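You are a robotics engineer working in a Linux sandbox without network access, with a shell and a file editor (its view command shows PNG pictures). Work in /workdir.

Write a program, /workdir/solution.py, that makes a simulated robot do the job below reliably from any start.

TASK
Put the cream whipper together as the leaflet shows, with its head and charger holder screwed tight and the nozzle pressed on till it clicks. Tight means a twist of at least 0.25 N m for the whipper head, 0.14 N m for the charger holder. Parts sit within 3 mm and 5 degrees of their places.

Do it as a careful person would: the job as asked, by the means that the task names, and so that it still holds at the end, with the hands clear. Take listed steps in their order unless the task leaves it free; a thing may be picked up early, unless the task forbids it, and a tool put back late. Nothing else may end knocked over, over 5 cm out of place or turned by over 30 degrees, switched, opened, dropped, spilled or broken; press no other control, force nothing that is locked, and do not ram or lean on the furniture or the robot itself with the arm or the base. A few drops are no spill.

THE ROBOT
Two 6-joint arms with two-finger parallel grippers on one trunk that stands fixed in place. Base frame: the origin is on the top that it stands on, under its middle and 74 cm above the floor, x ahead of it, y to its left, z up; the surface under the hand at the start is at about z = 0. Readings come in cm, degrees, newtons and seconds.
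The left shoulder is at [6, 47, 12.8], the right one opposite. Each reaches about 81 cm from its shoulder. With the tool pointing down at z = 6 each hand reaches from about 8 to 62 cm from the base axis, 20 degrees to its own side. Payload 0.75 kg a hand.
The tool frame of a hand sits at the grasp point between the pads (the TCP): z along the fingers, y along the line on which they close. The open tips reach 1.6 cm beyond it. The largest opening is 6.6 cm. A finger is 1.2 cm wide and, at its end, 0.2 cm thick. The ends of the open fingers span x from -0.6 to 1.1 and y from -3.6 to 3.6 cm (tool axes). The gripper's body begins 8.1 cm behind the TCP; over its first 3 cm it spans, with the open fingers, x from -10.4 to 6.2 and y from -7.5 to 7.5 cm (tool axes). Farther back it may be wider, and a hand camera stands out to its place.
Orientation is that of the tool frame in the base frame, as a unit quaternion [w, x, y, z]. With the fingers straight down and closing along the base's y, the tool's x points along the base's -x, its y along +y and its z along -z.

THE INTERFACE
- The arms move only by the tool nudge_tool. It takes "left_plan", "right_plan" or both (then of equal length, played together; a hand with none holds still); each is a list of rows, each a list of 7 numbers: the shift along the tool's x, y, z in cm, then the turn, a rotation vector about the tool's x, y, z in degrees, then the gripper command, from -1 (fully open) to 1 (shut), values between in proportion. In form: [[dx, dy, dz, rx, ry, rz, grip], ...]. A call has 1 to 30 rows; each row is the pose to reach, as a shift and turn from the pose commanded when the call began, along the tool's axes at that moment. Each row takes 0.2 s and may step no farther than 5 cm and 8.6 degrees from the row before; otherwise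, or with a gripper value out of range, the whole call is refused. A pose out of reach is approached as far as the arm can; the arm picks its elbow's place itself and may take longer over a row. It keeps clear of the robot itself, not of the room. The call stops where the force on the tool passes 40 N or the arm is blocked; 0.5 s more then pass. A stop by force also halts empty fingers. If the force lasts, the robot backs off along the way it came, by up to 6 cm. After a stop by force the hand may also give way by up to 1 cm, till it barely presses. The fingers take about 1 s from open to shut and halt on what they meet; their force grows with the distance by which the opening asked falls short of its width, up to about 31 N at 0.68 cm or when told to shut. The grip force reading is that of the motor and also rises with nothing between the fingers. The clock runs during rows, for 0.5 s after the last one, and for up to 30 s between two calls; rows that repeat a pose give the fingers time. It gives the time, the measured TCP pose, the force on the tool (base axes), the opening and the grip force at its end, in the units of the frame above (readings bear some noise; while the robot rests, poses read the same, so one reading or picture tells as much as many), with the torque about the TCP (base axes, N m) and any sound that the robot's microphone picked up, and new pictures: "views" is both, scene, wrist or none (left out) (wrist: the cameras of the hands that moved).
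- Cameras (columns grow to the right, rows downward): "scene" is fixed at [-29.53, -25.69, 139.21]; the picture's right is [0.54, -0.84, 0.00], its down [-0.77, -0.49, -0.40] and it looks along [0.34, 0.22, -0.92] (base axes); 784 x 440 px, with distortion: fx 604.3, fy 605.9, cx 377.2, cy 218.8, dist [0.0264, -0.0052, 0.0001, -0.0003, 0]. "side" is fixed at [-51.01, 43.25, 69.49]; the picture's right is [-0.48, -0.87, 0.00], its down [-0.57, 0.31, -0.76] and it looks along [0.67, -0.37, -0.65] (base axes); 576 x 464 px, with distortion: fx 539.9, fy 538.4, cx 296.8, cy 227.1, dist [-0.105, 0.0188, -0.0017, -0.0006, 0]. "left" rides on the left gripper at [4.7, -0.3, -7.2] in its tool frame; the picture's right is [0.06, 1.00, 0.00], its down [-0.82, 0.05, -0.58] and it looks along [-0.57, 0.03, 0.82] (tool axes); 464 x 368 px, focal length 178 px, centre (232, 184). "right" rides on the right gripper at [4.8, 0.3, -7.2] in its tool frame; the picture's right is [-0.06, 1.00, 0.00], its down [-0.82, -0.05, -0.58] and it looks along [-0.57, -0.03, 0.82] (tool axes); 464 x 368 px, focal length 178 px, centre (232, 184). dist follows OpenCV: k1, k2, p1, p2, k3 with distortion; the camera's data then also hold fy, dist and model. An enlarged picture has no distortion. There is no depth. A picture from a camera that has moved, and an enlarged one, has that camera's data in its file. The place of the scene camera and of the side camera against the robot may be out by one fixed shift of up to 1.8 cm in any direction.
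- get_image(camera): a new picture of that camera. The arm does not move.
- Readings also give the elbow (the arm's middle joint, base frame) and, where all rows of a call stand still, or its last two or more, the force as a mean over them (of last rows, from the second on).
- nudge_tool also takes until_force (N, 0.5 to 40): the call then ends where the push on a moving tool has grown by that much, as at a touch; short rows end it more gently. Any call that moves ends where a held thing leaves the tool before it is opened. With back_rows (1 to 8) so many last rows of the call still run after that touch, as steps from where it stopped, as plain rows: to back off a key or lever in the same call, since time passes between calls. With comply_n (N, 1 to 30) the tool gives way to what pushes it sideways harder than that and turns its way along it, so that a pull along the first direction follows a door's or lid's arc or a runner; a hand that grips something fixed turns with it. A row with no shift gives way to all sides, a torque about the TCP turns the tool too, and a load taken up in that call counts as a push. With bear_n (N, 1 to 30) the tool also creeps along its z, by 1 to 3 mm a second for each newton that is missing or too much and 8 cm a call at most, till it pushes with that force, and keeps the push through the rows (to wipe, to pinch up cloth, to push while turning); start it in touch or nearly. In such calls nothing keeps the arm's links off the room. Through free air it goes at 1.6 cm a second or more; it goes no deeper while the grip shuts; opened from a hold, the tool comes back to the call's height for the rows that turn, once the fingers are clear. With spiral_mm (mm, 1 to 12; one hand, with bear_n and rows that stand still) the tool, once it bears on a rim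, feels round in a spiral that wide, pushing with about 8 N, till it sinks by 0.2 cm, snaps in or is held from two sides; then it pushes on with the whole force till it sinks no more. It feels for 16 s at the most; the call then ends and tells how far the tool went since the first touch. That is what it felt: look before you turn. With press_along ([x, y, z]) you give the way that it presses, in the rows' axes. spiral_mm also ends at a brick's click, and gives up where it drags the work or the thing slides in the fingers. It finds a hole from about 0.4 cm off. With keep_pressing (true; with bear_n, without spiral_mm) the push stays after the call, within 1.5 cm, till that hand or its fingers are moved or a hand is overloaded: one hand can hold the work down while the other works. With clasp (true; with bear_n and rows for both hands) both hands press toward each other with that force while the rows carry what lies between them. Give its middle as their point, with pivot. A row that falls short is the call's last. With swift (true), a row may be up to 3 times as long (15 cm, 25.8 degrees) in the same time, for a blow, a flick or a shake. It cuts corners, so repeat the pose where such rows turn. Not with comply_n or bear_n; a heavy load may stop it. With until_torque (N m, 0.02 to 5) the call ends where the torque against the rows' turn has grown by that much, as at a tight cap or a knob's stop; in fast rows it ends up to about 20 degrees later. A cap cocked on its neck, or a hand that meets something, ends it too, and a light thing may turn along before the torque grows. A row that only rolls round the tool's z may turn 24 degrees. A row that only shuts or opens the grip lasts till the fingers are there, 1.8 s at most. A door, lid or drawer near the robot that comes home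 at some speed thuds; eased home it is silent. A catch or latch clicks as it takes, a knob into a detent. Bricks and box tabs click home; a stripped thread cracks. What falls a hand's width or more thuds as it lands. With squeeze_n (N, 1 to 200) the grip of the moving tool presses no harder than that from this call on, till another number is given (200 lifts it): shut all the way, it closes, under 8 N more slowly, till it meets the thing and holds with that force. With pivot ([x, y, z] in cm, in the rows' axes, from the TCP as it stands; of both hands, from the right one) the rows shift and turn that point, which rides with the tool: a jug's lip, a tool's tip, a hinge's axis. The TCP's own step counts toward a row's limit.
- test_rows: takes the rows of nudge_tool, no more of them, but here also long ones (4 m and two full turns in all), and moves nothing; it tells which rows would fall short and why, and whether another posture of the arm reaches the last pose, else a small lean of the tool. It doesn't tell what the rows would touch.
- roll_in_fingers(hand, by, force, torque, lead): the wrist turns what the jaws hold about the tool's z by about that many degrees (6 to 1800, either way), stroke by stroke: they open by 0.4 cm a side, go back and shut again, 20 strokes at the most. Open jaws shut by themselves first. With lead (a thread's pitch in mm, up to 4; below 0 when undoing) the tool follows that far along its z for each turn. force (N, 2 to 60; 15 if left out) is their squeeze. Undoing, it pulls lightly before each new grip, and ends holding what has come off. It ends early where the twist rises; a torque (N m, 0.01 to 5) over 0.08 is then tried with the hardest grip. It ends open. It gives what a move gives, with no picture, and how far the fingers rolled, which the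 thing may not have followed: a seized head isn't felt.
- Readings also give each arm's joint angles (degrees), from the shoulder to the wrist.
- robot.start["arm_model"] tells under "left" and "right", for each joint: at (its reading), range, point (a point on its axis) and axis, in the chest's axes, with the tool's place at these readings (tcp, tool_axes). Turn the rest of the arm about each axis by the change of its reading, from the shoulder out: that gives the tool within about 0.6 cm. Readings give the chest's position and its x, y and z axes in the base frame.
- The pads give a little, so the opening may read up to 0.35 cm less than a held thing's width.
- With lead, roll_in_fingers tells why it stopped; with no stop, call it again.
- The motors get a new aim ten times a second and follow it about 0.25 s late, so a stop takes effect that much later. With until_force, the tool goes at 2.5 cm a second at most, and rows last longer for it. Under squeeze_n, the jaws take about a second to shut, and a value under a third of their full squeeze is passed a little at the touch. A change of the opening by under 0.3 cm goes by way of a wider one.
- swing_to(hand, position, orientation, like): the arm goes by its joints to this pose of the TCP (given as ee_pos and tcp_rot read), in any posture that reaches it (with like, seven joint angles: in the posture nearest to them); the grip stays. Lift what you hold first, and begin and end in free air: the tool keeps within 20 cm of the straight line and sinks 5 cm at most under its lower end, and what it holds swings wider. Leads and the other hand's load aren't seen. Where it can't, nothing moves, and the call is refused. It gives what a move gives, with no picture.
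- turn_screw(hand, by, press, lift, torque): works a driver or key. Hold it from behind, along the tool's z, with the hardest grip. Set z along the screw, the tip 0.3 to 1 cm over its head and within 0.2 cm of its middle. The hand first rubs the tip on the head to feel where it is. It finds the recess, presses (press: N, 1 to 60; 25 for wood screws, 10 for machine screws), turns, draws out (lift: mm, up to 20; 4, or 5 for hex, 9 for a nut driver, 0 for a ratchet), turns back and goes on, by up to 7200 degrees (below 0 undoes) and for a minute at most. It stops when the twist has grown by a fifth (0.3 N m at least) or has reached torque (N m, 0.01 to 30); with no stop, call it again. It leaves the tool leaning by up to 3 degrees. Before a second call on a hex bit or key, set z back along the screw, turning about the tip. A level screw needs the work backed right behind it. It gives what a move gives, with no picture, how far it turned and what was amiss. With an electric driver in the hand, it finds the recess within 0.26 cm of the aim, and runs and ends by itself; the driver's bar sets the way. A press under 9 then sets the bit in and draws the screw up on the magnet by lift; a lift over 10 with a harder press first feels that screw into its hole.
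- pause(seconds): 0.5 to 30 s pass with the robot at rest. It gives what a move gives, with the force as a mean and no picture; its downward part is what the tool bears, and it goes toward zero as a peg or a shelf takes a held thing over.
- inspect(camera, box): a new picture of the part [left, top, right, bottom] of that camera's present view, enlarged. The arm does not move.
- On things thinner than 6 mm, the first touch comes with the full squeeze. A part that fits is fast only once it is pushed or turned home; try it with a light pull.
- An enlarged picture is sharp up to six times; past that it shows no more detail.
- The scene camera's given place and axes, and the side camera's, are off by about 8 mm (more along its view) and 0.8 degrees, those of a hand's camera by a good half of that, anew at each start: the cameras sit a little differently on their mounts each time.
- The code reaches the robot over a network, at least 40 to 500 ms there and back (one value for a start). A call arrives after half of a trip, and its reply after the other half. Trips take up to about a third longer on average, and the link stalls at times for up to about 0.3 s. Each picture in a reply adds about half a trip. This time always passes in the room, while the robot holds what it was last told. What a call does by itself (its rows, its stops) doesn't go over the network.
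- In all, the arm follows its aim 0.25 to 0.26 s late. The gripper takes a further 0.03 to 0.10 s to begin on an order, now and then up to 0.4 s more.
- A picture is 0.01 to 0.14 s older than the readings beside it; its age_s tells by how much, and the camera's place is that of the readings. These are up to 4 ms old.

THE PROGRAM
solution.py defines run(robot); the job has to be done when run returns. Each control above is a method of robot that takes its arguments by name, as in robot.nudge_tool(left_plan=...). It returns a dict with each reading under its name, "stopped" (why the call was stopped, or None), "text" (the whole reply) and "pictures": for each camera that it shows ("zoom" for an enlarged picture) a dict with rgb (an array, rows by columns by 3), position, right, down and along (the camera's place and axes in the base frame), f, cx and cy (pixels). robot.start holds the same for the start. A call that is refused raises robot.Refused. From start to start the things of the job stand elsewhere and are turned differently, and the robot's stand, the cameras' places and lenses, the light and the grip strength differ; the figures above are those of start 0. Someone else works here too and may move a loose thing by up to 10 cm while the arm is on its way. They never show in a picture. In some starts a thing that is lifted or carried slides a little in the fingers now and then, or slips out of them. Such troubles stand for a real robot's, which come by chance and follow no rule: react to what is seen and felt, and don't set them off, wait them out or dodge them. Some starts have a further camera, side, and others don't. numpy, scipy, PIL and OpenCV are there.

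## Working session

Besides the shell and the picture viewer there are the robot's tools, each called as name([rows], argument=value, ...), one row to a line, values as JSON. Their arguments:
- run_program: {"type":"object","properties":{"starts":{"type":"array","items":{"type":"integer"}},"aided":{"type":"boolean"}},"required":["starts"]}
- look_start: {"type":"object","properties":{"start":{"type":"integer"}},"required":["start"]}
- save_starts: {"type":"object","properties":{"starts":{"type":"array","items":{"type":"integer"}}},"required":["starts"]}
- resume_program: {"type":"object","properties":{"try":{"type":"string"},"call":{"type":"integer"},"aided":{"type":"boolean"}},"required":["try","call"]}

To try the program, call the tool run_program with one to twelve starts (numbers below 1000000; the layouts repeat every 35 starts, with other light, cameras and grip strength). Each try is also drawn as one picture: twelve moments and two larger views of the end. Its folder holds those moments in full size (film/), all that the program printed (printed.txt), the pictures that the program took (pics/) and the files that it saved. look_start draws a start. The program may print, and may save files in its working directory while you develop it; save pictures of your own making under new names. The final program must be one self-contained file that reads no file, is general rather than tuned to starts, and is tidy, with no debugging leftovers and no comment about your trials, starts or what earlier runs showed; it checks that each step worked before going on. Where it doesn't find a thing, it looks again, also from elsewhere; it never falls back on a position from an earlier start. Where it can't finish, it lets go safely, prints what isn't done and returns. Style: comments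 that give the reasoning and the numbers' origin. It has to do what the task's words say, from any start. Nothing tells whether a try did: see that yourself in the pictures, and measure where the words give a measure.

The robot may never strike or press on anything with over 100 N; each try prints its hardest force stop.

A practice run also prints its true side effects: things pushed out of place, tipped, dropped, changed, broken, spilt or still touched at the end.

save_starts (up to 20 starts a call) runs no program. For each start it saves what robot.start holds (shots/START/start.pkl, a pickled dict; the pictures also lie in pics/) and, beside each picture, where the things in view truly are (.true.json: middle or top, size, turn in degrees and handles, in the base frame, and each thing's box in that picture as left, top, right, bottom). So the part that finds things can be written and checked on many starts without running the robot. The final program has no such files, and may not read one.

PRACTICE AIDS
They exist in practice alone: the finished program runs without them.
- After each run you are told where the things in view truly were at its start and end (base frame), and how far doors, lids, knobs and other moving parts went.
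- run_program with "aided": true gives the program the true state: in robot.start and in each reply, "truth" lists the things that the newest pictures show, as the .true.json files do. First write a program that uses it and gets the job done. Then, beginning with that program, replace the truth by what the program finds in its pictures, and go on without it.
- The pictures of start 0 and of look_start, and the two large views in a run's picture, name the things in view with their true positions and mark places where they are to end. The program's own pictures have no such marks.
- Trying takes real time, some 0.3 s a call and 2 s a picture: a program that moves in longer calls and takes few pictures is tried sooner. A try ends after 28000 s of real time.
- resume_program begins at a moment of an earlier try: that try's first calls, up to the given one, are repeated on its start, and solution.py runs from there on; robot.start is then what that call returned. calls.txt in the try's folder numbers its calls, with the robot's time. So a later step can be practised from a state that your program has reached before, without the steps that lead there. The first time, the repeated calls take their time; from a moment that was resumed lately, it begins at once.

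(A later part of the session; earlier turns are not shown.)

```bash
cd /workdir && cat src/i_plan.py src/g_find.py
```

```text
# ---------------------------------------------------------------- choosing how to do it

LEANS = (0, 15, -15, 30, -30, 45, -45)
HEADINGS = range(0, 360, 15)
Fetch = namedtuple("Fetch", "cost arm tool hover spot")  # spot: where on the table it goes, or None for the whipper
# What it costs to stand a part on the table and take it anew. The charger stands on its neck and tips easily.
DETOUR = dict(gasket=2.0, head=1.2, charger=5.0, holder=2.0, nozzle=1.2)


def hand(heading, lean=0):
    """Fingers down and the hand camera looking toward the heading; with lean, the fingers point a little that way."""
    return spin(heading) @ pitch(180 - lean)


def slant_cost(lean):
    """Leaning pads let a part creep, and leaning back brings the hand's motor down."""
    return (lean / 28) ** 2 + 0.3 * (lean < 0)


def grasp(name, pose, R):
    """The tool pose, turned as R, that has the pads' middle on the part's axis."""
    grip = GRIPS[name]
    return Pose(pose(grip.height * UP), R) @ Pose((-TIP_X, 0, grip.depth - TIP))


def opening_for(name):
    return min(OPEN, GRIPS[name].width + 2.2)


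def misses_lever(tool, head):
    """The lever points along the head's y; from 20 degrees before its x to 60 after, the open fingers pass it."""
    return abs(wrap(bearing(tool.R[:, 1]) - head.yaw - 20, 180)) <= 30


def upright(hold, heading):
    """The tool's orientation, with this heading, at which the part that it holds stands upright."""
    R = between(pitch(180) @ hold.axis, UP) @ pitch(180)
    return spin(heading + 90 - bearing(R[:, 1])) @ R


def carrying(hold, heading, foot, aside=0.0):
    """The tool pose that has the part upright with its foot at a point, or that far beyond it along the heading."""
    R = upright(hold, heading)
    return Pose(foot + aside * spin(heading)[:, 0] - R @ hold.p, R)


def stance(bottle, heading):
    """The way to a side grip: down before the bottle, then in. The hand's motor is on top, its camera underneath.

    The tips pass the axis by 0.8 cm only, as the fingers' roots are too narrow for the bottle.
    """
    return [Pose(bottle.p + spin(heading) @ vec(-back, 0, z), spin(heading) @ pitch(95))
            for back, z in ((10, 20), (9, 13), (7, 7.5), (0.8, 7.5))]


def without(things, *names):
    return {name: pose for name, pose in things.items() if name not in names}


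class Planner:
    """Geometry only: which arm takes a part and how, and where the whipper is built. things maps names to poses."""

    def __init__(self, arms, eyes):
        self.arms, self.eyes = arms, eyes
        self.failed = []  # (arm, tool pose) of the takings that went wrong, so that others are tried first

    def other(self, arm):
        return next(other for other in self.arms.values() if other is not arm)

    def room(self, arm, things, beside=None):
        """beside: the other arm's joint angles, if not its present ones."""
        other = self.other(arm)
        return Room(arm, self.eyes.solids(things) + [(Balls(other.balls(other.angles if beside is None else beside, OPEN)), Pose())])

    @staticmethod
    def cost(room, poses, opening, least=0.5, like=PARK):
        """Low for a run of poses that is well clear of everything and far from the joints' limits; inf if it can't be."""
        path = room.arm.solve(poses, like)
        if path is None or not all(a[2] > 30 and abs(a[5]) < 165 and bent(a, like) for a in path):
            return np.inf  # an elbow within 20 degrees of straight has 1 cm of reach left
        gap = room.gap(path, opening)
        strain = abs(path[0][5]) / 240 + abs(path[0][3]) / 120 + max(0, 25 - min(abs(a[4]) for a in path)) / 10
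        return np.inf if gap < least else 1.2 * max(0.0, least + 1.3 - gap) + strain

    def takings(self, arm, name, things, lean, beside):
        """The ways to take a part at one lean, best first. The hand comes from above the bottle's height if it can."""
        room, pose, ways = self.room(arm, without(things, name), beside), things[name], []
        for heading in HEADINGS:
            tool = grasp(name, pose, hand(heading, lean))
            if name == "head" and not misses_lever(tool, pose):
                continue
            for extra, height in ((0, 16), (0.5, 10)):
                rise = max(height - GRIPS[name].height, 10 if name == "bottle" else 5)
                hover = rise / np.cos(np.radians(lean))
                cost = self.cost(room, [tool.moved(rise * UP), *[backed(tool, f * hover) for f in (1, 0.6, 0.3, 0)],
                                        tool.moved(rise / 2 * UP)], opening_for(name))
                if cost < np.inf:
                    cost += 1.5 * sum(other is arm and norm(pose.p - tool.p) < 1.5 and angle_between(pose.axis, tool.axis) < 10
                                      for other, pose in self.failed)
                    ways.append(Fetch(cost + extra + slant_cost(lean), arm, tool, hover, None))
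                    break
        return sorted(ways, key=lambda way: way.cost)

    def setting(self, arm, name, hold, things, beside=None, spot=None):
        """(cost, heading) of the best way to put a held part on the whipper, or on a spot of the table."""
        room = self.room(arm, things if spot is not None else without(things, "gasket", "charger", *["bottle"] * (name in ("gasket", "head"))), beside)

        def way(heading):
            if spot is not None:
                poses = [carrying(hold, heading, spot + z * UP) for z in (10, 5, 0)]
            else:
                seat = SEATS[name]
                poses = [carrying(hold, heading, seat_point(name, things, z), aside)
                         for z, aside in ((seat.over + 3, seat.aside), (seat.over + 1, 0), (seat.rest, 0))]
            return self.cost(room, poses + [backed(poses[-1], 6)], opening_for(name)), heading

        return min(way(heading) for heading in HEADINGS)

    def fetch(self, name, things, arms, beside=PARK, spot=None):
        """The best way for one of these arms to take a part and set it on the whipper, or on a spot; None if none."""
        best = Fetch(np.inf, None, None, None, None)
        for lean in LEANS:
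            again = slant_cost(lean) * (spot is None)  # the lean tells once more where the part has to fit
            for arm in arms if slant_cost(lean) + again < best.cost else ():
                for way in self.takings(arm, name, things, lean, beside)[:1]:
                    if way.cost + again < best.cost:
                        cost, _ = self.setting(arm, name, way.tool.inv() @ things[name], without(things, name), beside, spot)
                        best = min(best, way._replace(cost=way.cost + again + cost, spot=spot), key=lambda way: way.cost)
        return best if best.arm else None

    def easiest(self, arm, name, things):
        """The least cost for this arm of merely taking a part."""
        best = np.inf
        for lean in LEANS:
            if slant_cost(lean) < best:
                best = min([best] + [way.cost for way in self.takings(arm, name, things, lean, PARK)])
        return best

    def fitters(self, name, worker):
        """The arms that may put a part on. The nozzle is pressed on while the other arm holds the bottle."""
        return [worker] if name == "nozzle" else [worker, self.other(worker)]

    def relay(self, name, things, worker):
        """The best way to stand a part where it is easier to take, with the cost of going on from there; or None."""
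        rest, choices = without(things, name), []
        spots = self.free_spots(rest, 3.5)
        for giver in self.arms.values():
            def guess(spot):  # best at 42 cm from both shoulders, with room all round
                return (max(abs(norm(spot - SHOULDER[arm.side]) - 42) for arm in (giver, worker)) / 3
                        + max(0, 14 - norm(spot - things["bottle"].p)) + max(0, 10 - min(norm(pose.p - spot) for pose in rest.values())))

            found = 0
            for spot in sorted(spots, key=guess)[:30:2] if self.easiest(giver, name, things) < np.inf else ():
                onward = self.fetch(name, dict(rest, **{name: Pose(spot, things[name].R)}), self.fitters(name, worker))
                way = onward and self.fetch(name, things, [giver], spot=spot)
                if way:
                    choices.append(way._replace(cost=way.cost + onward.cost + DETOUR[name]))
                    found += 1
                if found == 3:
                    break
        return min(choices, key=lambda way: way.cost, default=None)

    def delivery(self, name, things, worker):
        """The best way to bring a part to the whipper, or a stage nearer to it."""
        ways = [self.fetch(name, things, self.fitters(name, worker))]
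        if not ways[0] or ways[0].cost > DETOUR[name] + 1.5:
            ways.append(self.relay(name, things, worker))
        if not any(ways):
            raise Mishap(f"the {name} can't be brought to the whipper")
        return min(filter(None, ways), key=lambda way: way.cost)

    def screwing(self, worker, things):
        """The cost for this arm of turning parts on the bottle: 300 degrees of roll at the head's and holder's heights."""
        bottle = things["bottle"].p
        outward = bearing(bottle - SHOULDER[worker.side])
        poses = [Pose(bottle + spin(outward) @ vec(out, 0, z), hand(outward + way * turned))
                 for out, z, way in ((0, 14, 1), (1.4, 26.5, -1)) for turned in range(-150, 151, 50)]
        return self.cost(self.room(worker, without(things, "bottle", *SEATS), PARK), poses, OPEN, 1.5)

    def steadying(self, helper, things, beside=None):
        """(cost, heading) of the best side grip on the bottle."""
        room, bottle = self.room(helper, without(things, *self.eyes.built), beside), things["bottle"]
        straight = bearing(bottle.p - SHOULDER[helper.side])
        return min((self.cost(room, stance(bottle, straight + off), OPEN, 1.0, READY) + abs(off) / 60, straight + off)
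                   for off in range(-70, 71, 10))

    def free_spots(self, things, apart):
        """Spots of the table that lie this far from all things and 8 cm from its edge."""
        spots = grid(np.arange(2, 36, 2), np.arange(-26, 27, 2))
        for solid, pose in self.eyes.solids(things):
            spots = spots[solid.distance(pose.inv()(spots + 0.5 * UP)) > apart]
        return spots[self.eyes.table.distance(spots) < -8] if self.eyes.table else spots

    def effort(self, worker, things):
        """The cost of the rest of the job, with the bottle where it is in things and this arm doing the turning."""
        helper = self.other(worker)
        total = self.screwing(worker, things)
        if total < np.inf:
            total += self.steadying(helper, without(things, "gasket", "head"), PARK)[0]
        head = Pose(things["bottle"].p + 12 * UP, spin(bearing(things["bottle"].p - SHOULDER[worker.side])))
        for name in SEATS:
            if total == np.inf or name in self.eyes.built:
                continue
            if name in things:
                way = self.fetch(name, things, self.fitters(name, worker))
                cost = way.cost + 0.5 * (way.arm is helper) if way else 30
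                if cost > DETOUR[name] + 2:  # 2 stands for a relay's other three moves
                    cost = min(cost, min(self.easiest(arm, name, things) for arm in (worker, helper)) + DETOUR[name] + 2)
                total += cost
            things = without(things, name)
            if name in ("head", "holder"):
                things[name] = head if name == "head" else things["head"] @ Pose((*INLET, SEATS[name].rest))
        return total

    def site(self, things):
        """(worker, spot): the arm that turns the parts, and where the bottle should stand (None: where it is)."""
        choices = [(self.effort(arm, things), arm, None) for arm in self.arms.values()]
        if "gasket" not in self.eyes.built:
            rest = without(things, "bottle")

            def guess(arm, spot):  # best at 40 cm from the shoulder, with the parts in reach and room all round
                shared = norm(spot - SHOULDER[self.other(arm).side]) < 60
                far = sum(0.8 if shared and name != "nozzle" else 2 for name in rest
                          if name in SEATS and norm(rest[name].p - SHOULDER[arm.side]) > 62)
                near = min(norm(pose.p - spot) for pose in rest.values())
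                return abs(norm(spot - SHOULDER[arm.side]) - 42) / 5 + far + max(0, 12 - near) / 2

            ranked = sorted(((arm, spot) for arm in self.arms.values() for spot in self.free_spots(rest, 5)),
                            key=lambda choice: guess(*choice))
            tried = []
            for arm, spot in ranked:
                if len(tried) == 7 or min(choice[0] for choice in choices) < 6:
                    break
                there = dict(rest, bottle=Pose(spot))
                if any(arm is other and norm(spot - place) < 4 for other, place in tried) or self.screwing(arm, there) > 1.5:
                    continue
                cost = self.effort(arm, there)
                way = cost < np.inf and self.fetch("bottle", dict(rest, bottle=things["bottle"]), self.arms.values(), spot=spot)
                if way:
                    tried.append((arm, spot))
                    choices.append((cost + way.cost + 3, arm, spot))
        cost, arm, spot = min(choices, key=lambda choice: choice[0])
        if cost == np.inf:
            raise Mishap("there is no place to build the whipper")
        return arm, spot


# ---------------------------------------------------------------- finding things in a picture

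SPOTS = grid(np.arange(-22, 48, 0.5), np.arange(-50, 50, 0.5))


def standing(view, name, spots, others=(), count=3):
    """Fits of a thing standing on the likeliest of the spots, best first; score joins colour and outline."""
    shape, fits = SHAPES[name], []
    spots = spots[view.inside(view.pixels(spots + shape.middle)) & ((spots - view.pose.p) @ view.pose.axis > 1)]
    if not len(spots):
        return fits
    match = colour_match(view, shape, spots)
    keep = match > 0.2
    for solid, pose in view.covers:
        keep[keep] = ~solid.hides(pose.inv()(spots[keep] + shape.middle), pose.inv()(view.pose.p))
    spots, match = spots[keep], match[keep]
    for i in peaks(spots, match, 2.0, 0.5 * match.max(initial=0), count):
        pose, reach = Pose(spots[i]), 0.6 * view.scale(spots[i] + shape.middle) + 1
        if not shape.round:
            pose = best_yaw(view, shape, pose, reach, others)
        found = fit(view, shape, pose, [0.6, 0.6, 0.15, 0.5, 0.5, 8], reach, others)
        found.match = match[i]
        found.score = found.merit * match[i] * min(1, found.shown / 0.6)
        fits.append(found)
    return sorted(fits, key=lambda found: -found.score)


def best_yaw(view, shape, pose, reach, others=()):
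    def merit(yaw):
        outline = Outline(view, shape, Pose(pose.p, spin(yaw)), others, spacing=2.5)
        return outline.best_shift(reach, max(0.8, reach / 6))[1] if len(outline) > 8 else 0

    return Pose(pose.p, spin(max(range(0, 360, 12), key=merit)))


def slid_in_hand(view, shape, hold):
    """The best fit of a held part that may have slid down between the pads and swivelled there (tool frame)."""
    guesses = [Pose(PAD, pitch(swivel)) @ Pose(-PAD) @ hold @ Pose(-slide * UP)
               for slide in np.arange(0, shape.height - hold.inv()(PAD)[2] + 0.1, 0.45) for swivel in range(-24, 25, 12)]
    fits = [fit(view, shape, pose, [0.1, 0.005, 0.25, 0.03, 5, 0.03 if shape.round else 4], 0.3 * view.scale(pose(shape.middle)),
                origin=pose.inv()(PAD), axes=between(-UP, pose.axis)) for pose in guesses]
    return max(fits, key=lambda found: found.all_round, default=None)


def find_leaflet(view):
    """It stands beyond the parts, facing the robot, or behind the post, facing the same way as the robot."""
    best, pose = 0, None
    for yaw in (*range(-117, -60, 3), *range(63, 120, 3)):
        spots = grid(np.arange(28, 56) if yaw < 0 else np.arange(-36, -10), np.arange(-28, 29))
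        match = colour_match(view, LEAFLET, spots, yaw)
        if match.max() > best:
            best, pose = match.max(), Pose(spots[match.argmax()], spin(yaw))
    if pose is None:
        return None
    found = fit(view, LEAFLET, pose, [1, 1, 0.1, 0.2, 0.2, 3], 1.5 * view.scale(pose.p))
    found.match = best
    found.score = best * found.merit
    return found


def find_table(view):
    """The table as a solid: the convex hull of all that has its colour, apart from specks."""
    bare = view.sample(view.tint("table"), SPOTS[:, None]).reshape(len(np.unique(SPOTS[:, 0])), -1) > 0.5
    labels, _ = ndimage.label(ndimage.binary_opening(bare, np.ones((5, 5))))
    areas = np.bincount(labels.ravel())
    spots = SPOTS[((labels > 0) & (areas[labels] > 0.2 * areas[1:].max(initial=0))).ravel()]
    return Hull(np.r_[spots - 50 * UP, spots + 50 * UP]) if len(spots) > 2000 else None
```

```bash
cd /workdir && cat src/a_math.py src/b_vision.py
```

```text
import copy
import heapq
from collections import namedtuple
from contextlib import suppress

import cv2
import numpy as np
from scipy import ndimage
from scipy.linalg import block_diag
from scipy.spatial import ConvexHull
from scipy.spatial.distance import cdist
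from scipy.spatial.transform import Rotation

UP = np.array([0.0, 0.0, 1.0])


# ---------------------------------------------------------------- poses (cm, degrees)

def vec(*v):
    return np.array(v, float)


def unit(v):
    return v / np.maximum(np.linalg.norm(v, axis=-1, keepdims=True), 1e-9)


def norm(v):
    return float(np.linalg.norm(v))


def turn(v):
    """Rotation matrix of a rotation vector in degrees."""
    return cv2.Rodrigues(np.radians(np.asarray(v, float)))[0]


def turn_of(R):
    return np.degrees(cv2.Rodrigues(R)[0].ravel())


def spin(angle):
    return turn([0, 0, angle])


def pitch(angle):
    return turn([0, angle, 0])


def between(a, b):
    """The shortest rotation that takes direction a to direction b."""
    axis = np.cross(unit(a), unit(b))
    return turn(unit(axis) * np.degrees(np.arctan2(norm(axis), unit(a) @ unit(b))))


def angle_between(a, b):
    return float(np.degrees(np.arccos(np.clip(unit(a) @ unit(b), -1, 1))))


def bearing(v):
    return float(np.degrees(np.arctan2(v[1], v[0])))


def wrap(angle, period=360.0):
    return (angle + period / 2) % period - period / 2


class Pose:
    """A rigid placement; a @ b chains two of them, a(points) maps points."""

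    def __init__(self, p=(0, 0, 0), R=np.eye(3)):
        self.p, self.R = np.array(p, float), np.array(R, float)

    def __matmul__(self, other):
        return Pose(self(other.p), self.R @ other.R)

    def __call__(self, points):
        return np.asarray(points, float) @ self.R.T + self.p

    def inv(self):
        return Pose(-self.R.T @ self.p, self.R.T)

    def moved(self, shift, rotation=(0, 0, 0)):
        """Shifted and turned about its own origin, both given in the outer axes."""
        return Pose(self.p + shift, turn(rotation) @ self.R)

    @property
    def axis(self):
        return self.R[:, 2]

    @property
    def yaw(self):
        return bearing(self.R[:, 0])


# ---------------------------------------------------------------- pictures and outlines

def grid(xs, ys):
    return np.stack(np.meshgrid(xs, ys, [0.0], indexing="ij"), -1).reshape(-1, 3)


TABLE = grid(np.arange(-4, 25), np.arange(-35, 36))  # between the arms' bases there is mostly bare table


class View:
    """A picture and its camera. Edges are sought in two channels: brightness and warmth (red against blue)."""

    def __init__(self, picture, pose=None):
        self.rgb = picture["rgb"]
        self.h, self.w = self.rgb.shape[:2]
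        axes = np.c_[picture["right"], picture["down"], picture["along"]]
        self.given = Pose(picture["position"], Rotation.from_matrix(axes).as_matrix())
        self.pose = pose or self.given
        self.f = vec(picture["f"], picture.get("fy", picture["f"]))
        self.centre = vec(picture["cx"], picture["cy"]) - 0.5  # array indices name pixel centres
        self.k = list(picture.get("dist", (0, 0)))[:2]
        self.covers = []  # (shape, pose) of what is known to stand in the way, such as the fingers
        self._slopes, self._tints = {}, None

    def pixels(self, points):
        q = self.pose.inv()(points)
        xy = q[..., :2] / np.maximum(q[..., 2:], 0.5)
        r2 = np.minimum((xy ** 2).sum(-1, keepdims=True), 1.0)
        return self.centre + self.f * xy * (1 + self.k[0] * r2 + self.k[1] * r2 ** 2)

    def rays(self, pixels):
        xy = raw = (np.asarray(pixels, float) - self.centre) / self.f
        for _ in range(4 if any(self.k) else 0):
            r2 = (xy ** 2).sum(-1, keepdims=True)
            xy = raw / (1 + self.k[0] * r2 + self.k[1] * r2 ** 2)
        return np.concatenate([xy, np.ones_like(xy[..., :1])], -1) @ self.pose.R.T

    def on_level(self, pixels, z):
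        """Where the pixels' rays meet the level plane at height z."""
        d = self.rays(pixels)
        return self.pose.p + d * ((z - self.pose.p[2]) / np.minimum(d[..., 2], -1e-3))[..., None]

    def scale(self, point):
        """Pixels per cm at a point."""
        return self.f[0] / max((point - self.pose.p) @ self.pose.axis, 1.0)

    def inside(self, uv, margin=2):
        return ((uv[..., 0] > margin) & (uv[..., 0] < self.w - 1 - margin)
                & (uv[..., 1] > margin) & (uv[..., 1] < self.h - 1 - margin))

    def sample(self, image, points):
        """The values of a picture-sized map where points (n, m, 3) show; NaN outside the picture."""
        uv = self.pixels(points).astype(np.float32)
        uv[(points - self.pose.p) @ self.pose.axis < 1] = -9
        return np.concatenate([cv2.remap(image, part[..., 0], part[..., 1], cv2.INTER_LINEAR, borderValue=np.nan)
                               for part in np.array_split(uv, len(uv) // 30000 + 1)])  # OpenCV's limit on rows

    def tint(self, name):
        """How much each pixel has a colour (0 to 1). Colours count from the table's, which cancels light and cast."""
        if self._tints is None:
            rgb = np.log(cv2.GaussianBlur(self.rgb.astype(np.float32), (0, 0), 0.7) + 4)
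            warm, light = rgb[..., 0] - rgb[..., 2], rgb.mean(2)
            w, l = (self.sample(image, TABLE[None])[0] for image in (warm, light))
            seen = np.isfinite(w)
            w, l = (w[seen], l[seen]) if seen.sum() > 100 else (warm[::4, ::4].ravel(), light[::4, ::4].ravel())
            table = (l > np.percentile(l, 85) - 0.5) & (w > np.percentile(w, 80) - 0.1)  # light and warm, unlike the floor
            warm, light = warm - np.median(w[table]), light - np.median(l[table])

            def ramp(x, zero, one):
                return np.clip((x - zero) / (one - zero), 0, 1)

            # Measured against the table (log of red over blue, log of brightness): gasket -1.1, -0.2; charger
            # 1.1, -0.9; block 0.5, -0.2; holder -0.25, -1.2; head -0.3, 0.45; nozzle -0.14, 0; bottle 0, -0.5 or less.
            dark, blue = ramp(light, -0.35, -0.8), ramp(warm, -0.5, -0.8)
            self._tints = dict(blue=blue, gold=ramp(warm, 0.3, 0.8), dark=dark * ramp(warm, 0.4, 0.2),
                               wood=ramp(warm, 0.1, 0.3), steel=ramp(light, -0.27, -0.42) * ramp(warm, 0.4, 0.2) * (1 - blue),
                               pale=ramp(warm, -0.01, -0.14) * (1 - dark) * (1 - blue),
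                               paper=ramp(warm, -0.02, -0.08) * (1 - dark), table=ramp(np.abs(warm), 0.13, 0.07) * (1 - dark))
        return self._tints[name]

    def slopes(self, blur):
        """Gradients (brightness u, v, warmth u, v), scaled so that a step reads as its relative height."""
        if blur not in self._slopes:
            rgb = self.rgb.astype(np.float32)
            grey = cv2.GaussianBlur(rgb.mean(2), (0, 0), blur)
            floor = 0.25 * np.percentile(grey, 75) + 4  # keeps the grain of dark areas from counting
            warm = cv2.GaussianBlur(rgb[..., 0] - rgb[..., 2], (0, 0), blur) / (grey + floor)
            level = cv2.GaussianBlur(grey, (0, 0), 2 * blur + 1) + floor
            gain = 2.5 * np.hypot(blur, 0.8) / 8
            self._slopes[blur] = gain * np.dstack([
                cv2.Sobel(grey, -1, 1, 0) / level, cv2.Sobel(grey, -1, 0, 1) / level,
                cv2.Sobel(warm, -1, 1, 0), cv2.Sobel(warm, -1, 0, 1)])
        return self._slopes[blur]

    def edge_strength(self, uv, normal, cue, blur):
        """How well pixels uv (n, m, 2) show an edge with these normals (n, 2) and cues (n, 2)."""
        uv = uv.astype(np.float32)
        g = cv2.remap(self.slopes(blur), uv[..., 0], uv[..., 1], cv2.INTER_LINEAR)
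        nu, nv = normal[:, :1], normal[:, 1:]
        across = np.stack([g[..., 0] * nu + g[..., 1] * nv, g[..., 2] * nu + g[..., 3] * nv])
        along = np.stack([g[..., 1] * nu - g[..., 0] * nv, g[..., 3] * nu - g[..., 2] * nv])
        w = cue.T[:, :, None]
        signed = (w * across).sum(0) - np.abs((w * along).sum(0))
        either = np.hypot(*across) - np.hypot(*along)
        return np.maximum(np.where(cue.any(1)[:, None], signed, either), 0)


# What changes on crossing an edge outward, as weights on (brightness, warmth).
ANY, LIGHTER, DARKER = (0, 0), (1, 0), (-1, 0)
FROM_BLUE, TO_BLUE, FROM_WHITE, FROM_GREY = (0, 0.7), (0, -0.7), (-0.6, 2), (1.5, 1.5)


class Shape:
    """A part as turned solids plus the marked edges that show well in a picture."""

    def __init__(self, solids, rings=(), lines=(), blocks=(), colour=None):
        # solid: (centre xy, closed profile [(r, z)] running outward, up and back in, cue or None, z range)
        # ring: (centre xy, r, z, cue); line: (start, end, outward, cue); block: (pose, half sizes)
        self.solids = [(vec(*c, 0), np.array(p, float), cue, span) for c, p, cue, span in solids]
        # colour: (tint, points that have it, points that have not), in a frame whose x points toward the camera
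        self.rings, self.lines, self.blocks, self.colour = rings, lines, blocks, colour
        self.round = not lines
        self.height = max([p[:, 1].max() for _, p, _, _ in self.solids], default=0.0)
        self.radius = max([p[:, 0].max() + norm(c) for c, p, _, _ in self.solids], default=1.0)
        self.middle = vec(0, 0, self.height / 2)
        self.sections = []
        for _, profile, _, _ in self.solids:  # cross-sections at 0.2 mm, shaved so that an edge can't hide itself
            both = np.r_[profile, profile[::-1] * (-1, 1)]
            mask = np.zeros((int(self.height * 50) + 10, 400), np.uint8)
            cv2.fillPoly(mask, [np.int32(np.round(both * 50)) + (200, 5)], 1)
            self.sections.append(cv2.erode(mask, np.ones((3, 3), np.uint8))[:, 200:] > 0)

    def plain(self):
        """The same shape for a background that may be anything."""
        shape = copy.copy(self)
        shape.solids = [(c, profile, cue if cue in (None, FROM_BLUE) else ANY, span) for c, profile, cue, span in self.solids]
        return shape

    def contains(self, q):
        hit = np.zeros(q.shape[:-1], bool)
        for (c, _, _, _), section in zip(self.solids, self.sections):
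            i = np.clip(np.round(q[..., 2] * 50).astype(int) + 5, 0, len(section) - 1)
            j = np.minimum(np.round(np.hypot(q[..., 0] - c[0], q[..., 1] - c[1]) * 50).astype(int), 199)
            hit |= section[i, j]
        for pose, half in self.blocks:
            hit |= (np.abs(pose.inv()(q)) < np.array(half) - 0.03).all(-1)
        return hit

    def hides(self, points, eye):
        """Which points (own frame) this shape hides from the eye."""
        d = unit(eye - points)
        reach = np.hypot(self.radius, self.height / 2) + 1.5
        start = np.maximum(((self.middle - points) * d).sum(1) - reach, 0.06)
        t = start[:, None] + 2 * reach * np.linspace(0, 1, 70) ** 1.5
        return self.contains(points[:, None] + t[..., None] * d[:, None]).any(1)

    def outline(self, eye, step):
        """Rows (point, tangent, outward, cue, edge number) of the edges seen from the eye, in the own frame."""
        rows = []

        def add(points, tangent, outward, cue, number):
            n = len(points)
            rows.append(np.c_[points, np.broadcast_to(tangent, (n, 3)), np.broadcast_to(outward, (n, 3)),
                              np.broadcast_to(cue, (n, 2)), np.full(n, number)])

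        def circle(r):
            a = np.linspace(0, 2 * np.pi, max(10, int(2 * np.pi * r / step)), endpoint=False)
            return np.c_[np.cos(a), np.sin(a), 0 * a], np.c_[-np.sin(a), np.cos(a), 0 * a]

        def spaced(a, b):
            n = max(1, int(round(norm(b - a) / step)))
            return a + (b - a) * ((np.arange(n) + 0.5) / n)[:, None]

        for number, (c, r, z, cue) in enumerate(self.rings):
            radial, tangent = circle(r)
            add(vec(*c, z) + r * radial, tangent, radial, cue, number)
        for number, (a, b, outward, cue) in enumerate(self.lines, 50):
            add(spaced(a, b), unit(b - a), outward, cue, number)
        for index, (c, profile, cue, span) in enumerate(self.solids):
            if cue is None:
                continue
            e = eye - c
            rho, phi = max(np.hypot(e[0], e[1]), 1e-6), np.arctan2(e[1], e[0])
            normals = unit(np.diff(profile, axis=0))[:, ::-1] * (1, -1)
            for i, ((r, z), (nr, nz)) in enumerate(zip(profile, normals)):
                r2, z2 = profile[i + 1]
                number = 100 * (index + 1) + i
                if i and r > 0 and span[0] <= z <= span[1]:  # a corner is outline where one of its faces turns away
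                    radial, tangent = circle(r)
                    mr, mz = normals[i - 1]
                    lean = radial @ e - r
                    keep = (mr * lean + mz * (e[2] - z)) * (nr * lean + nz * (e[2] - z)) < 0
                    if mr * nz - mz * nr > 0 and keep.any():
                        add((c + z * UP + r * radial)[keep], tangent[keep],
                            ((nr + mr) * radial + (nz + mz) * UP)[keep], cue, number)
                cosine = (nr * r + nz * (z - e[2])) / (nr * rho) if nr > 0.05 else 2
                if abs(cosine) < 1 and span[0] <= min(z, z2) and max(z, z2) <= span[1]:
                    for a in (phi + np.arccos(cosine), phi - np.arccos(cosine)):  # the two grazing lines of a cone
                        radial = vec(np.cos(a), np.sin(a), 0)
                        p, q = c + r * radial + z * UP, c + r2 * radial + z2 * UP
                        add(spaced(p, q), unit(q - p), nr * radial + nz * UP, cue, number + 50)
        rows = np.concatenate(rows) if rows else np.zeros((0, 12))
        return rows[~self.hides(rows[:, :3], eye)]


class Outline:
    """The edges of a placed shape that a view should show."""

    def __init__(self, view, shape, pose, others=(), spacing=4.0, clip=True):
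        step = np.clip(spacing / view.scale(pose(shape.middle)), 0.06, 0.7)
        rows = shape.outline(pose.inv()(view.pose.p), step)
        self.total = max(len(rows), 1)
        points = pose(rows[:, :3])
        keep = (points - view.pose.p) @ view.pose.axis > 1
        for other, place in [*others, *view.covers]:
            keep &= ~other.hides(place.inv()(points), place.inv()(view.pose.p))
        uv = view.pixels(points)
        if clip:
            keep &= view.inside(uv)
        # An edge that merely happens to run beside a nearer one would be mistaken for it.
        depth, scale = np.linalg.norm(points - view.pose.p, axis=1), view.scale(pose(shape.middle))
        beside = (cdist(uv, uv) < min(5, 0.3 * scale)) & (depth[:, None] > depth + 1.5) & (rows[:, 11:] != rows[:, 11])
        keep &= ~(beside & keep).any(1)
        rows, self.points, self.uv = rows[keep], points[keep], uv[keep]
        self.local, self.cue, self.number = rows[:, :3], rows[:, 9:11], rows[:, 11].astype(int)
        tangent = view.pixels(self.points + 0.01 * rows[:, 3:6] @ pose.R.T) - self.uv
        outward = view.pixels(self.points + 0.01 * rows[:, 6:9] @ pose.R.T) - self.uv
        normal = unit(tangent[:, ::-1] * (1, -1))
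        self.normal = normal * np.where((normal * outward).sum(1) < 0, -1, 1)[:, None]
        self.view = view

    def __len__(self):
        return len(self.uv)

    def offsets(self, reach):
        """For each point the distance (px, outward) to the likeliest edge within reach, and the trust in it."""
        blur = 0.8 if reach < 5 else 1.5
        t = np.arange(-1.5 * reach - 1, 1.5 * reach + 1.01, 0.5)
        s = self.view.edge_strength(self.uv[:, None] + t[:, None] * self.normal[:, None], self.normal, self.cue, blur)
        peak = np.zeros(s.shape, bool)
        peak[:, 1:-1] = (s[:, 1:-1] >= s[:, :-2]) & (s[:, 1:-1] > s[:, 2:])
        merit = peak * s ** 2 / (s ** 2 + 0.12 ** 2)
        best = np.clip((merit * np.exp(-0.5 * (t / reach) ** 2)).argmax(1), 2, len(t) - 3)
        n = np.arange(len(s))
        left, mid, right = s[n, best - 2], s[n, best], s[n, best + 2]
        shift = np.clip(0.5 * (right - left) / np.maximum(2 * mid - left - right, 1e-6), -0.5, 0.5)
        return t[best] + shift, merit[n, best]

    def best_shift(self, reach, blur=1.5):
        """The shift in the picture (px) that lays the outline best on edges, and its merit (0 to 1)."""
        axis = np.arange(-reach, reach + 0.01, max(blur, reach / 45))
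        shifts = np.stack(np.meshgrid(axis, axis), -1).reshape(-1, 2)
        pick = slice(None, None, max(1, len(self) // 120))
        s = self.view.edge_strength(self.uv[pick, None] + shifts, self.normal[pick], self.cue[pick], blur)
        merit = (s / (s + 0.1)).mean(0) * (1 - 0.1 * (shifts ** 2).sum(1) / reach ** 2)
        return shifts[merit.argmax()], float(merit.max())

    def sensitivity(self, origin):
        """Outward pixel motion per cm of shift and per degree of turn about the origin (n, 6)."""
        d = np.stack([((self.view.pixels(self.points + 0.01 * e) - self.uv) * self.normal).sum(1) / 0.01
                      for e in np.eye(3)], 1)
        return np.c_[d, np.radians(np.cross(self.points - origin, d))]


def fit(view, shape, pose, loose, reach=0.0, others=(), origin=None, depths=(0,), axes=np.eye(3)):
    """Lay a shape on the picture's edges, starting from a guess.

    loose: how far the guess may be out (shifts in cm, then turns in degrees about the origin, along the axes).
    reach: pixels within which the outline is first sought as a whole, at each of the depths (cm farther away).
    """
    origin = shape.middle if origin is None else origin
    prior = block_diag(axes, axes) @ np.diag(np.asarray(loose, float) ** -2) @ block_diag(axes, axes).T
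    outline = Outline(view, shape, pose, others)
    if len(outline) < 8:
        return Fit(view, shape, pose, outline)
    moved, best = np.zeros(6), -1
    for depth in depths if reach else ():
        away = depth * unit(pose(origin) - view.pose.p)
        outline = Outline(view, shape, pose.moved(away), others)
        shift, merit = outline.best_shift(reach, 1.5 if view.scale(pose.p) * shape.radius > 15 else 0.8)
        if merit > best:
            J = outline.sensitivity(pose(origin))[:, :3]
            across = np.linalg.solve(J.T @ J + prior[:3, :3] * 10, J.T @ (outline.normal @ shift))
            moved[:3], best = away + across, merit
    pose = pose.moved(moved[:3])
    widest = np.clip(0.17 * view.scale(pose.p), 2.0, 8.0)
    for window in np.geomspace(widest, 1.5, 6):
        outline = Outline(view, shape, pose, others, spacing=np.clip(view.scale(pose.p) / 8, 1.5, 4))
        if len(outline) < 8:
            break
        gaps, trust = outline.offsets(window)
        J = outline.sensitivity(pose(origin))
        step = np.zeros(6)
        for _ in range(3):
            w = trust / (1 + ((gaps - J @ step) / (window / 2)) ** 2) * min(1, 60 / len(gaps)) / (window / 3) ** 2
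            step = np.linalg.solve(J.T @ (w[:, None] * J) + prior, J.T @ (w * gaps) - prior @ moved)
        moved += step
        centre = pose(origin)
        pose = Pose(centre + step[:3], turn(step[3:]) @ pose.R) @ Pose(-origin)
    return Fit(view, shape, pose, Outline(view, shape, pose, others, spacing=np.clip(view.scale(pose.p) / 8, 1.5, 4)))


class Fit:
    """A fitted pose; merit is the share of its visible outline that lies on an edge, shown the share that is visible."""

    def __init__(self, view, shape, pose, outline):
        self.view, self.shape, self.pose, self.outline = view, shape, pose, outline
        self.shown, self.merit = len(outline) / outline.total, 0.0
        if len(outline) >= 8:
            slack = 0.6 + 0.02 * view.scale(pose.p)  # the models are good to about 0.2 mm
            self.gaps, trust = outline.offsets(1.5 * slack)
            self.trust = trust / (1 + (self.gaps / slack) ** 4)
            self.merit = float(self.trust.mean())

    @property
    def all_round(self):
        """Like merit, but low if the top, the sides or the bottom fail: a slim thing's sides fit at any height."""
        if not self.merit:
            return 0.0
        down = self.outline.normal[:, 1]
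        parts = [max(self.trust[part].mean(), 0.02) if part.any() else 0.3 for part in (down < -0.6, abs(down) <= 0.6, down > 0.6)]
        return float(np.prod(parts) ** (1 / 3))

    def evidence(self):
        """(S, b): the edges say S @ move = b for a small move of the shape about its middle, in units of the error."""
        middle = self.pose(self.shape.middle)
        scale = self.view.scale(middle)
        bias = 0.012 + 0.2 / scale  # cm by which an edge may be misplaced all round
        w = np.sqrt(self.trust * min(1, 30 / len(self.trust))) / (bias * scale)
        Q, S = np.linalg.qr(self.outline.sensitivity(middle) * w[:, None])
        ray = middle - self.view.pose.p
        doubt = np.diag([0.04 ** 2] * 3 + [(0.1 + np.degrees(bias / max(self.shape.height, self.shape.radius))) ** 2] * 3)
        doubt[:3, :3] += np.outer(ray, ray) * (0.003 + bias / self.shape.radius) ** 2  # size tells depth only roughly
        white = np.linalg.inv(np.linalg.cholesky(np.eye(6) + S @ doubt @ S.T))
        return white @ S, white @ Q.T @ (w * self.gaps)


def colour_match(view, shape, spots, yaw=None):
    """For each spot, how much more of the shape's colour lies where it would stand than around it (up to 1)."""
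    x = unit((view.pose.p - spots) * (1, 1, 0)) if yaw is None else np.broadcast_to(spin(yaw)[:, 0], spots.shape)
    frames = np.stack([x, np.cross(UP, x), 0 * x + UP], 1)
    tint, inner, outer = shape.colour

    def share(image, probes):  # what lies outside the picture counts against, once it is more than a third
        values = view.sample(image, spots[:, None] + probes @ frames)
        return np.nansum(values, 1) / np.maximum(np.isfinite(values).sum(1), 0.67 * len(probes))

    return share(view.tint(tint), inner) + share((1 - view.tint(tint)) * (0.4 + 0.6 * view.tint("table")), outer) - 1


def peaks(points, scores, apart, least, count):
    """Indices of the best scores whose points lie apart."""
    scores, found = scores.copy(), []
    while len(scores) and len(found) < count and scores.max() > least:
        found.append(int(scores.argmax()))
        scores[np.linalg.norm(points - points[found[-1]], axis=1) < apart] = -1
    return found


class Hull:
    """A convex solid. Distances are taken to its faces' planes, which errs on the safe side at edges."""

    def __init__(self, corners):
        self.faces = np.unique(ConvexHull(corners).equations.round(6), axis=0)

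    def distance(self, points):
        return (points @ self.faces[:, :3].T + self.faces[:, 3]).max(-1)

    def hides(self, points, eye):
        """Clips each line of sight against the faces; it is hidden if a piece is left."""
        far, near = points @ self.faces[:, :3].T + self.faces[:, 3] + 0.05, self.faces[:, :3] @ eye + self.faces[:, 3] + 0.05
        t = near / np.where(np.abs(near - far) < 1e-9, 1e-9, near - far)
        enter, leave = np.where(near > far, t, 0).max(1), np.where(near > far, 1, t).min(1)
        return np.maximum(enter, 0) < np.minimum(leave, 1)


class Balls:
    """A solid made of balls, given as rows (x, y, z, radius)."""

    def __init__(self, rows):
        self.centres, self.radii = rows[:, :3], rows[:, 3]

    def distance(self, points):
        return (np.linalg.norm(points[..., None, :] - self.centres, axis=-1) - self.radii).min(-1)

    def hides(self, points, eye):
        c, length = self.centres - eye, np.linalg.norm(points - eye, axis=1, keepdims=True)
        along = (points - eye) @ c.T / length
        return ((along > 0) & (along < length) & ((c ** 2).sum(1) - along ** 2 < self.radii ** 2)).any(1)
```

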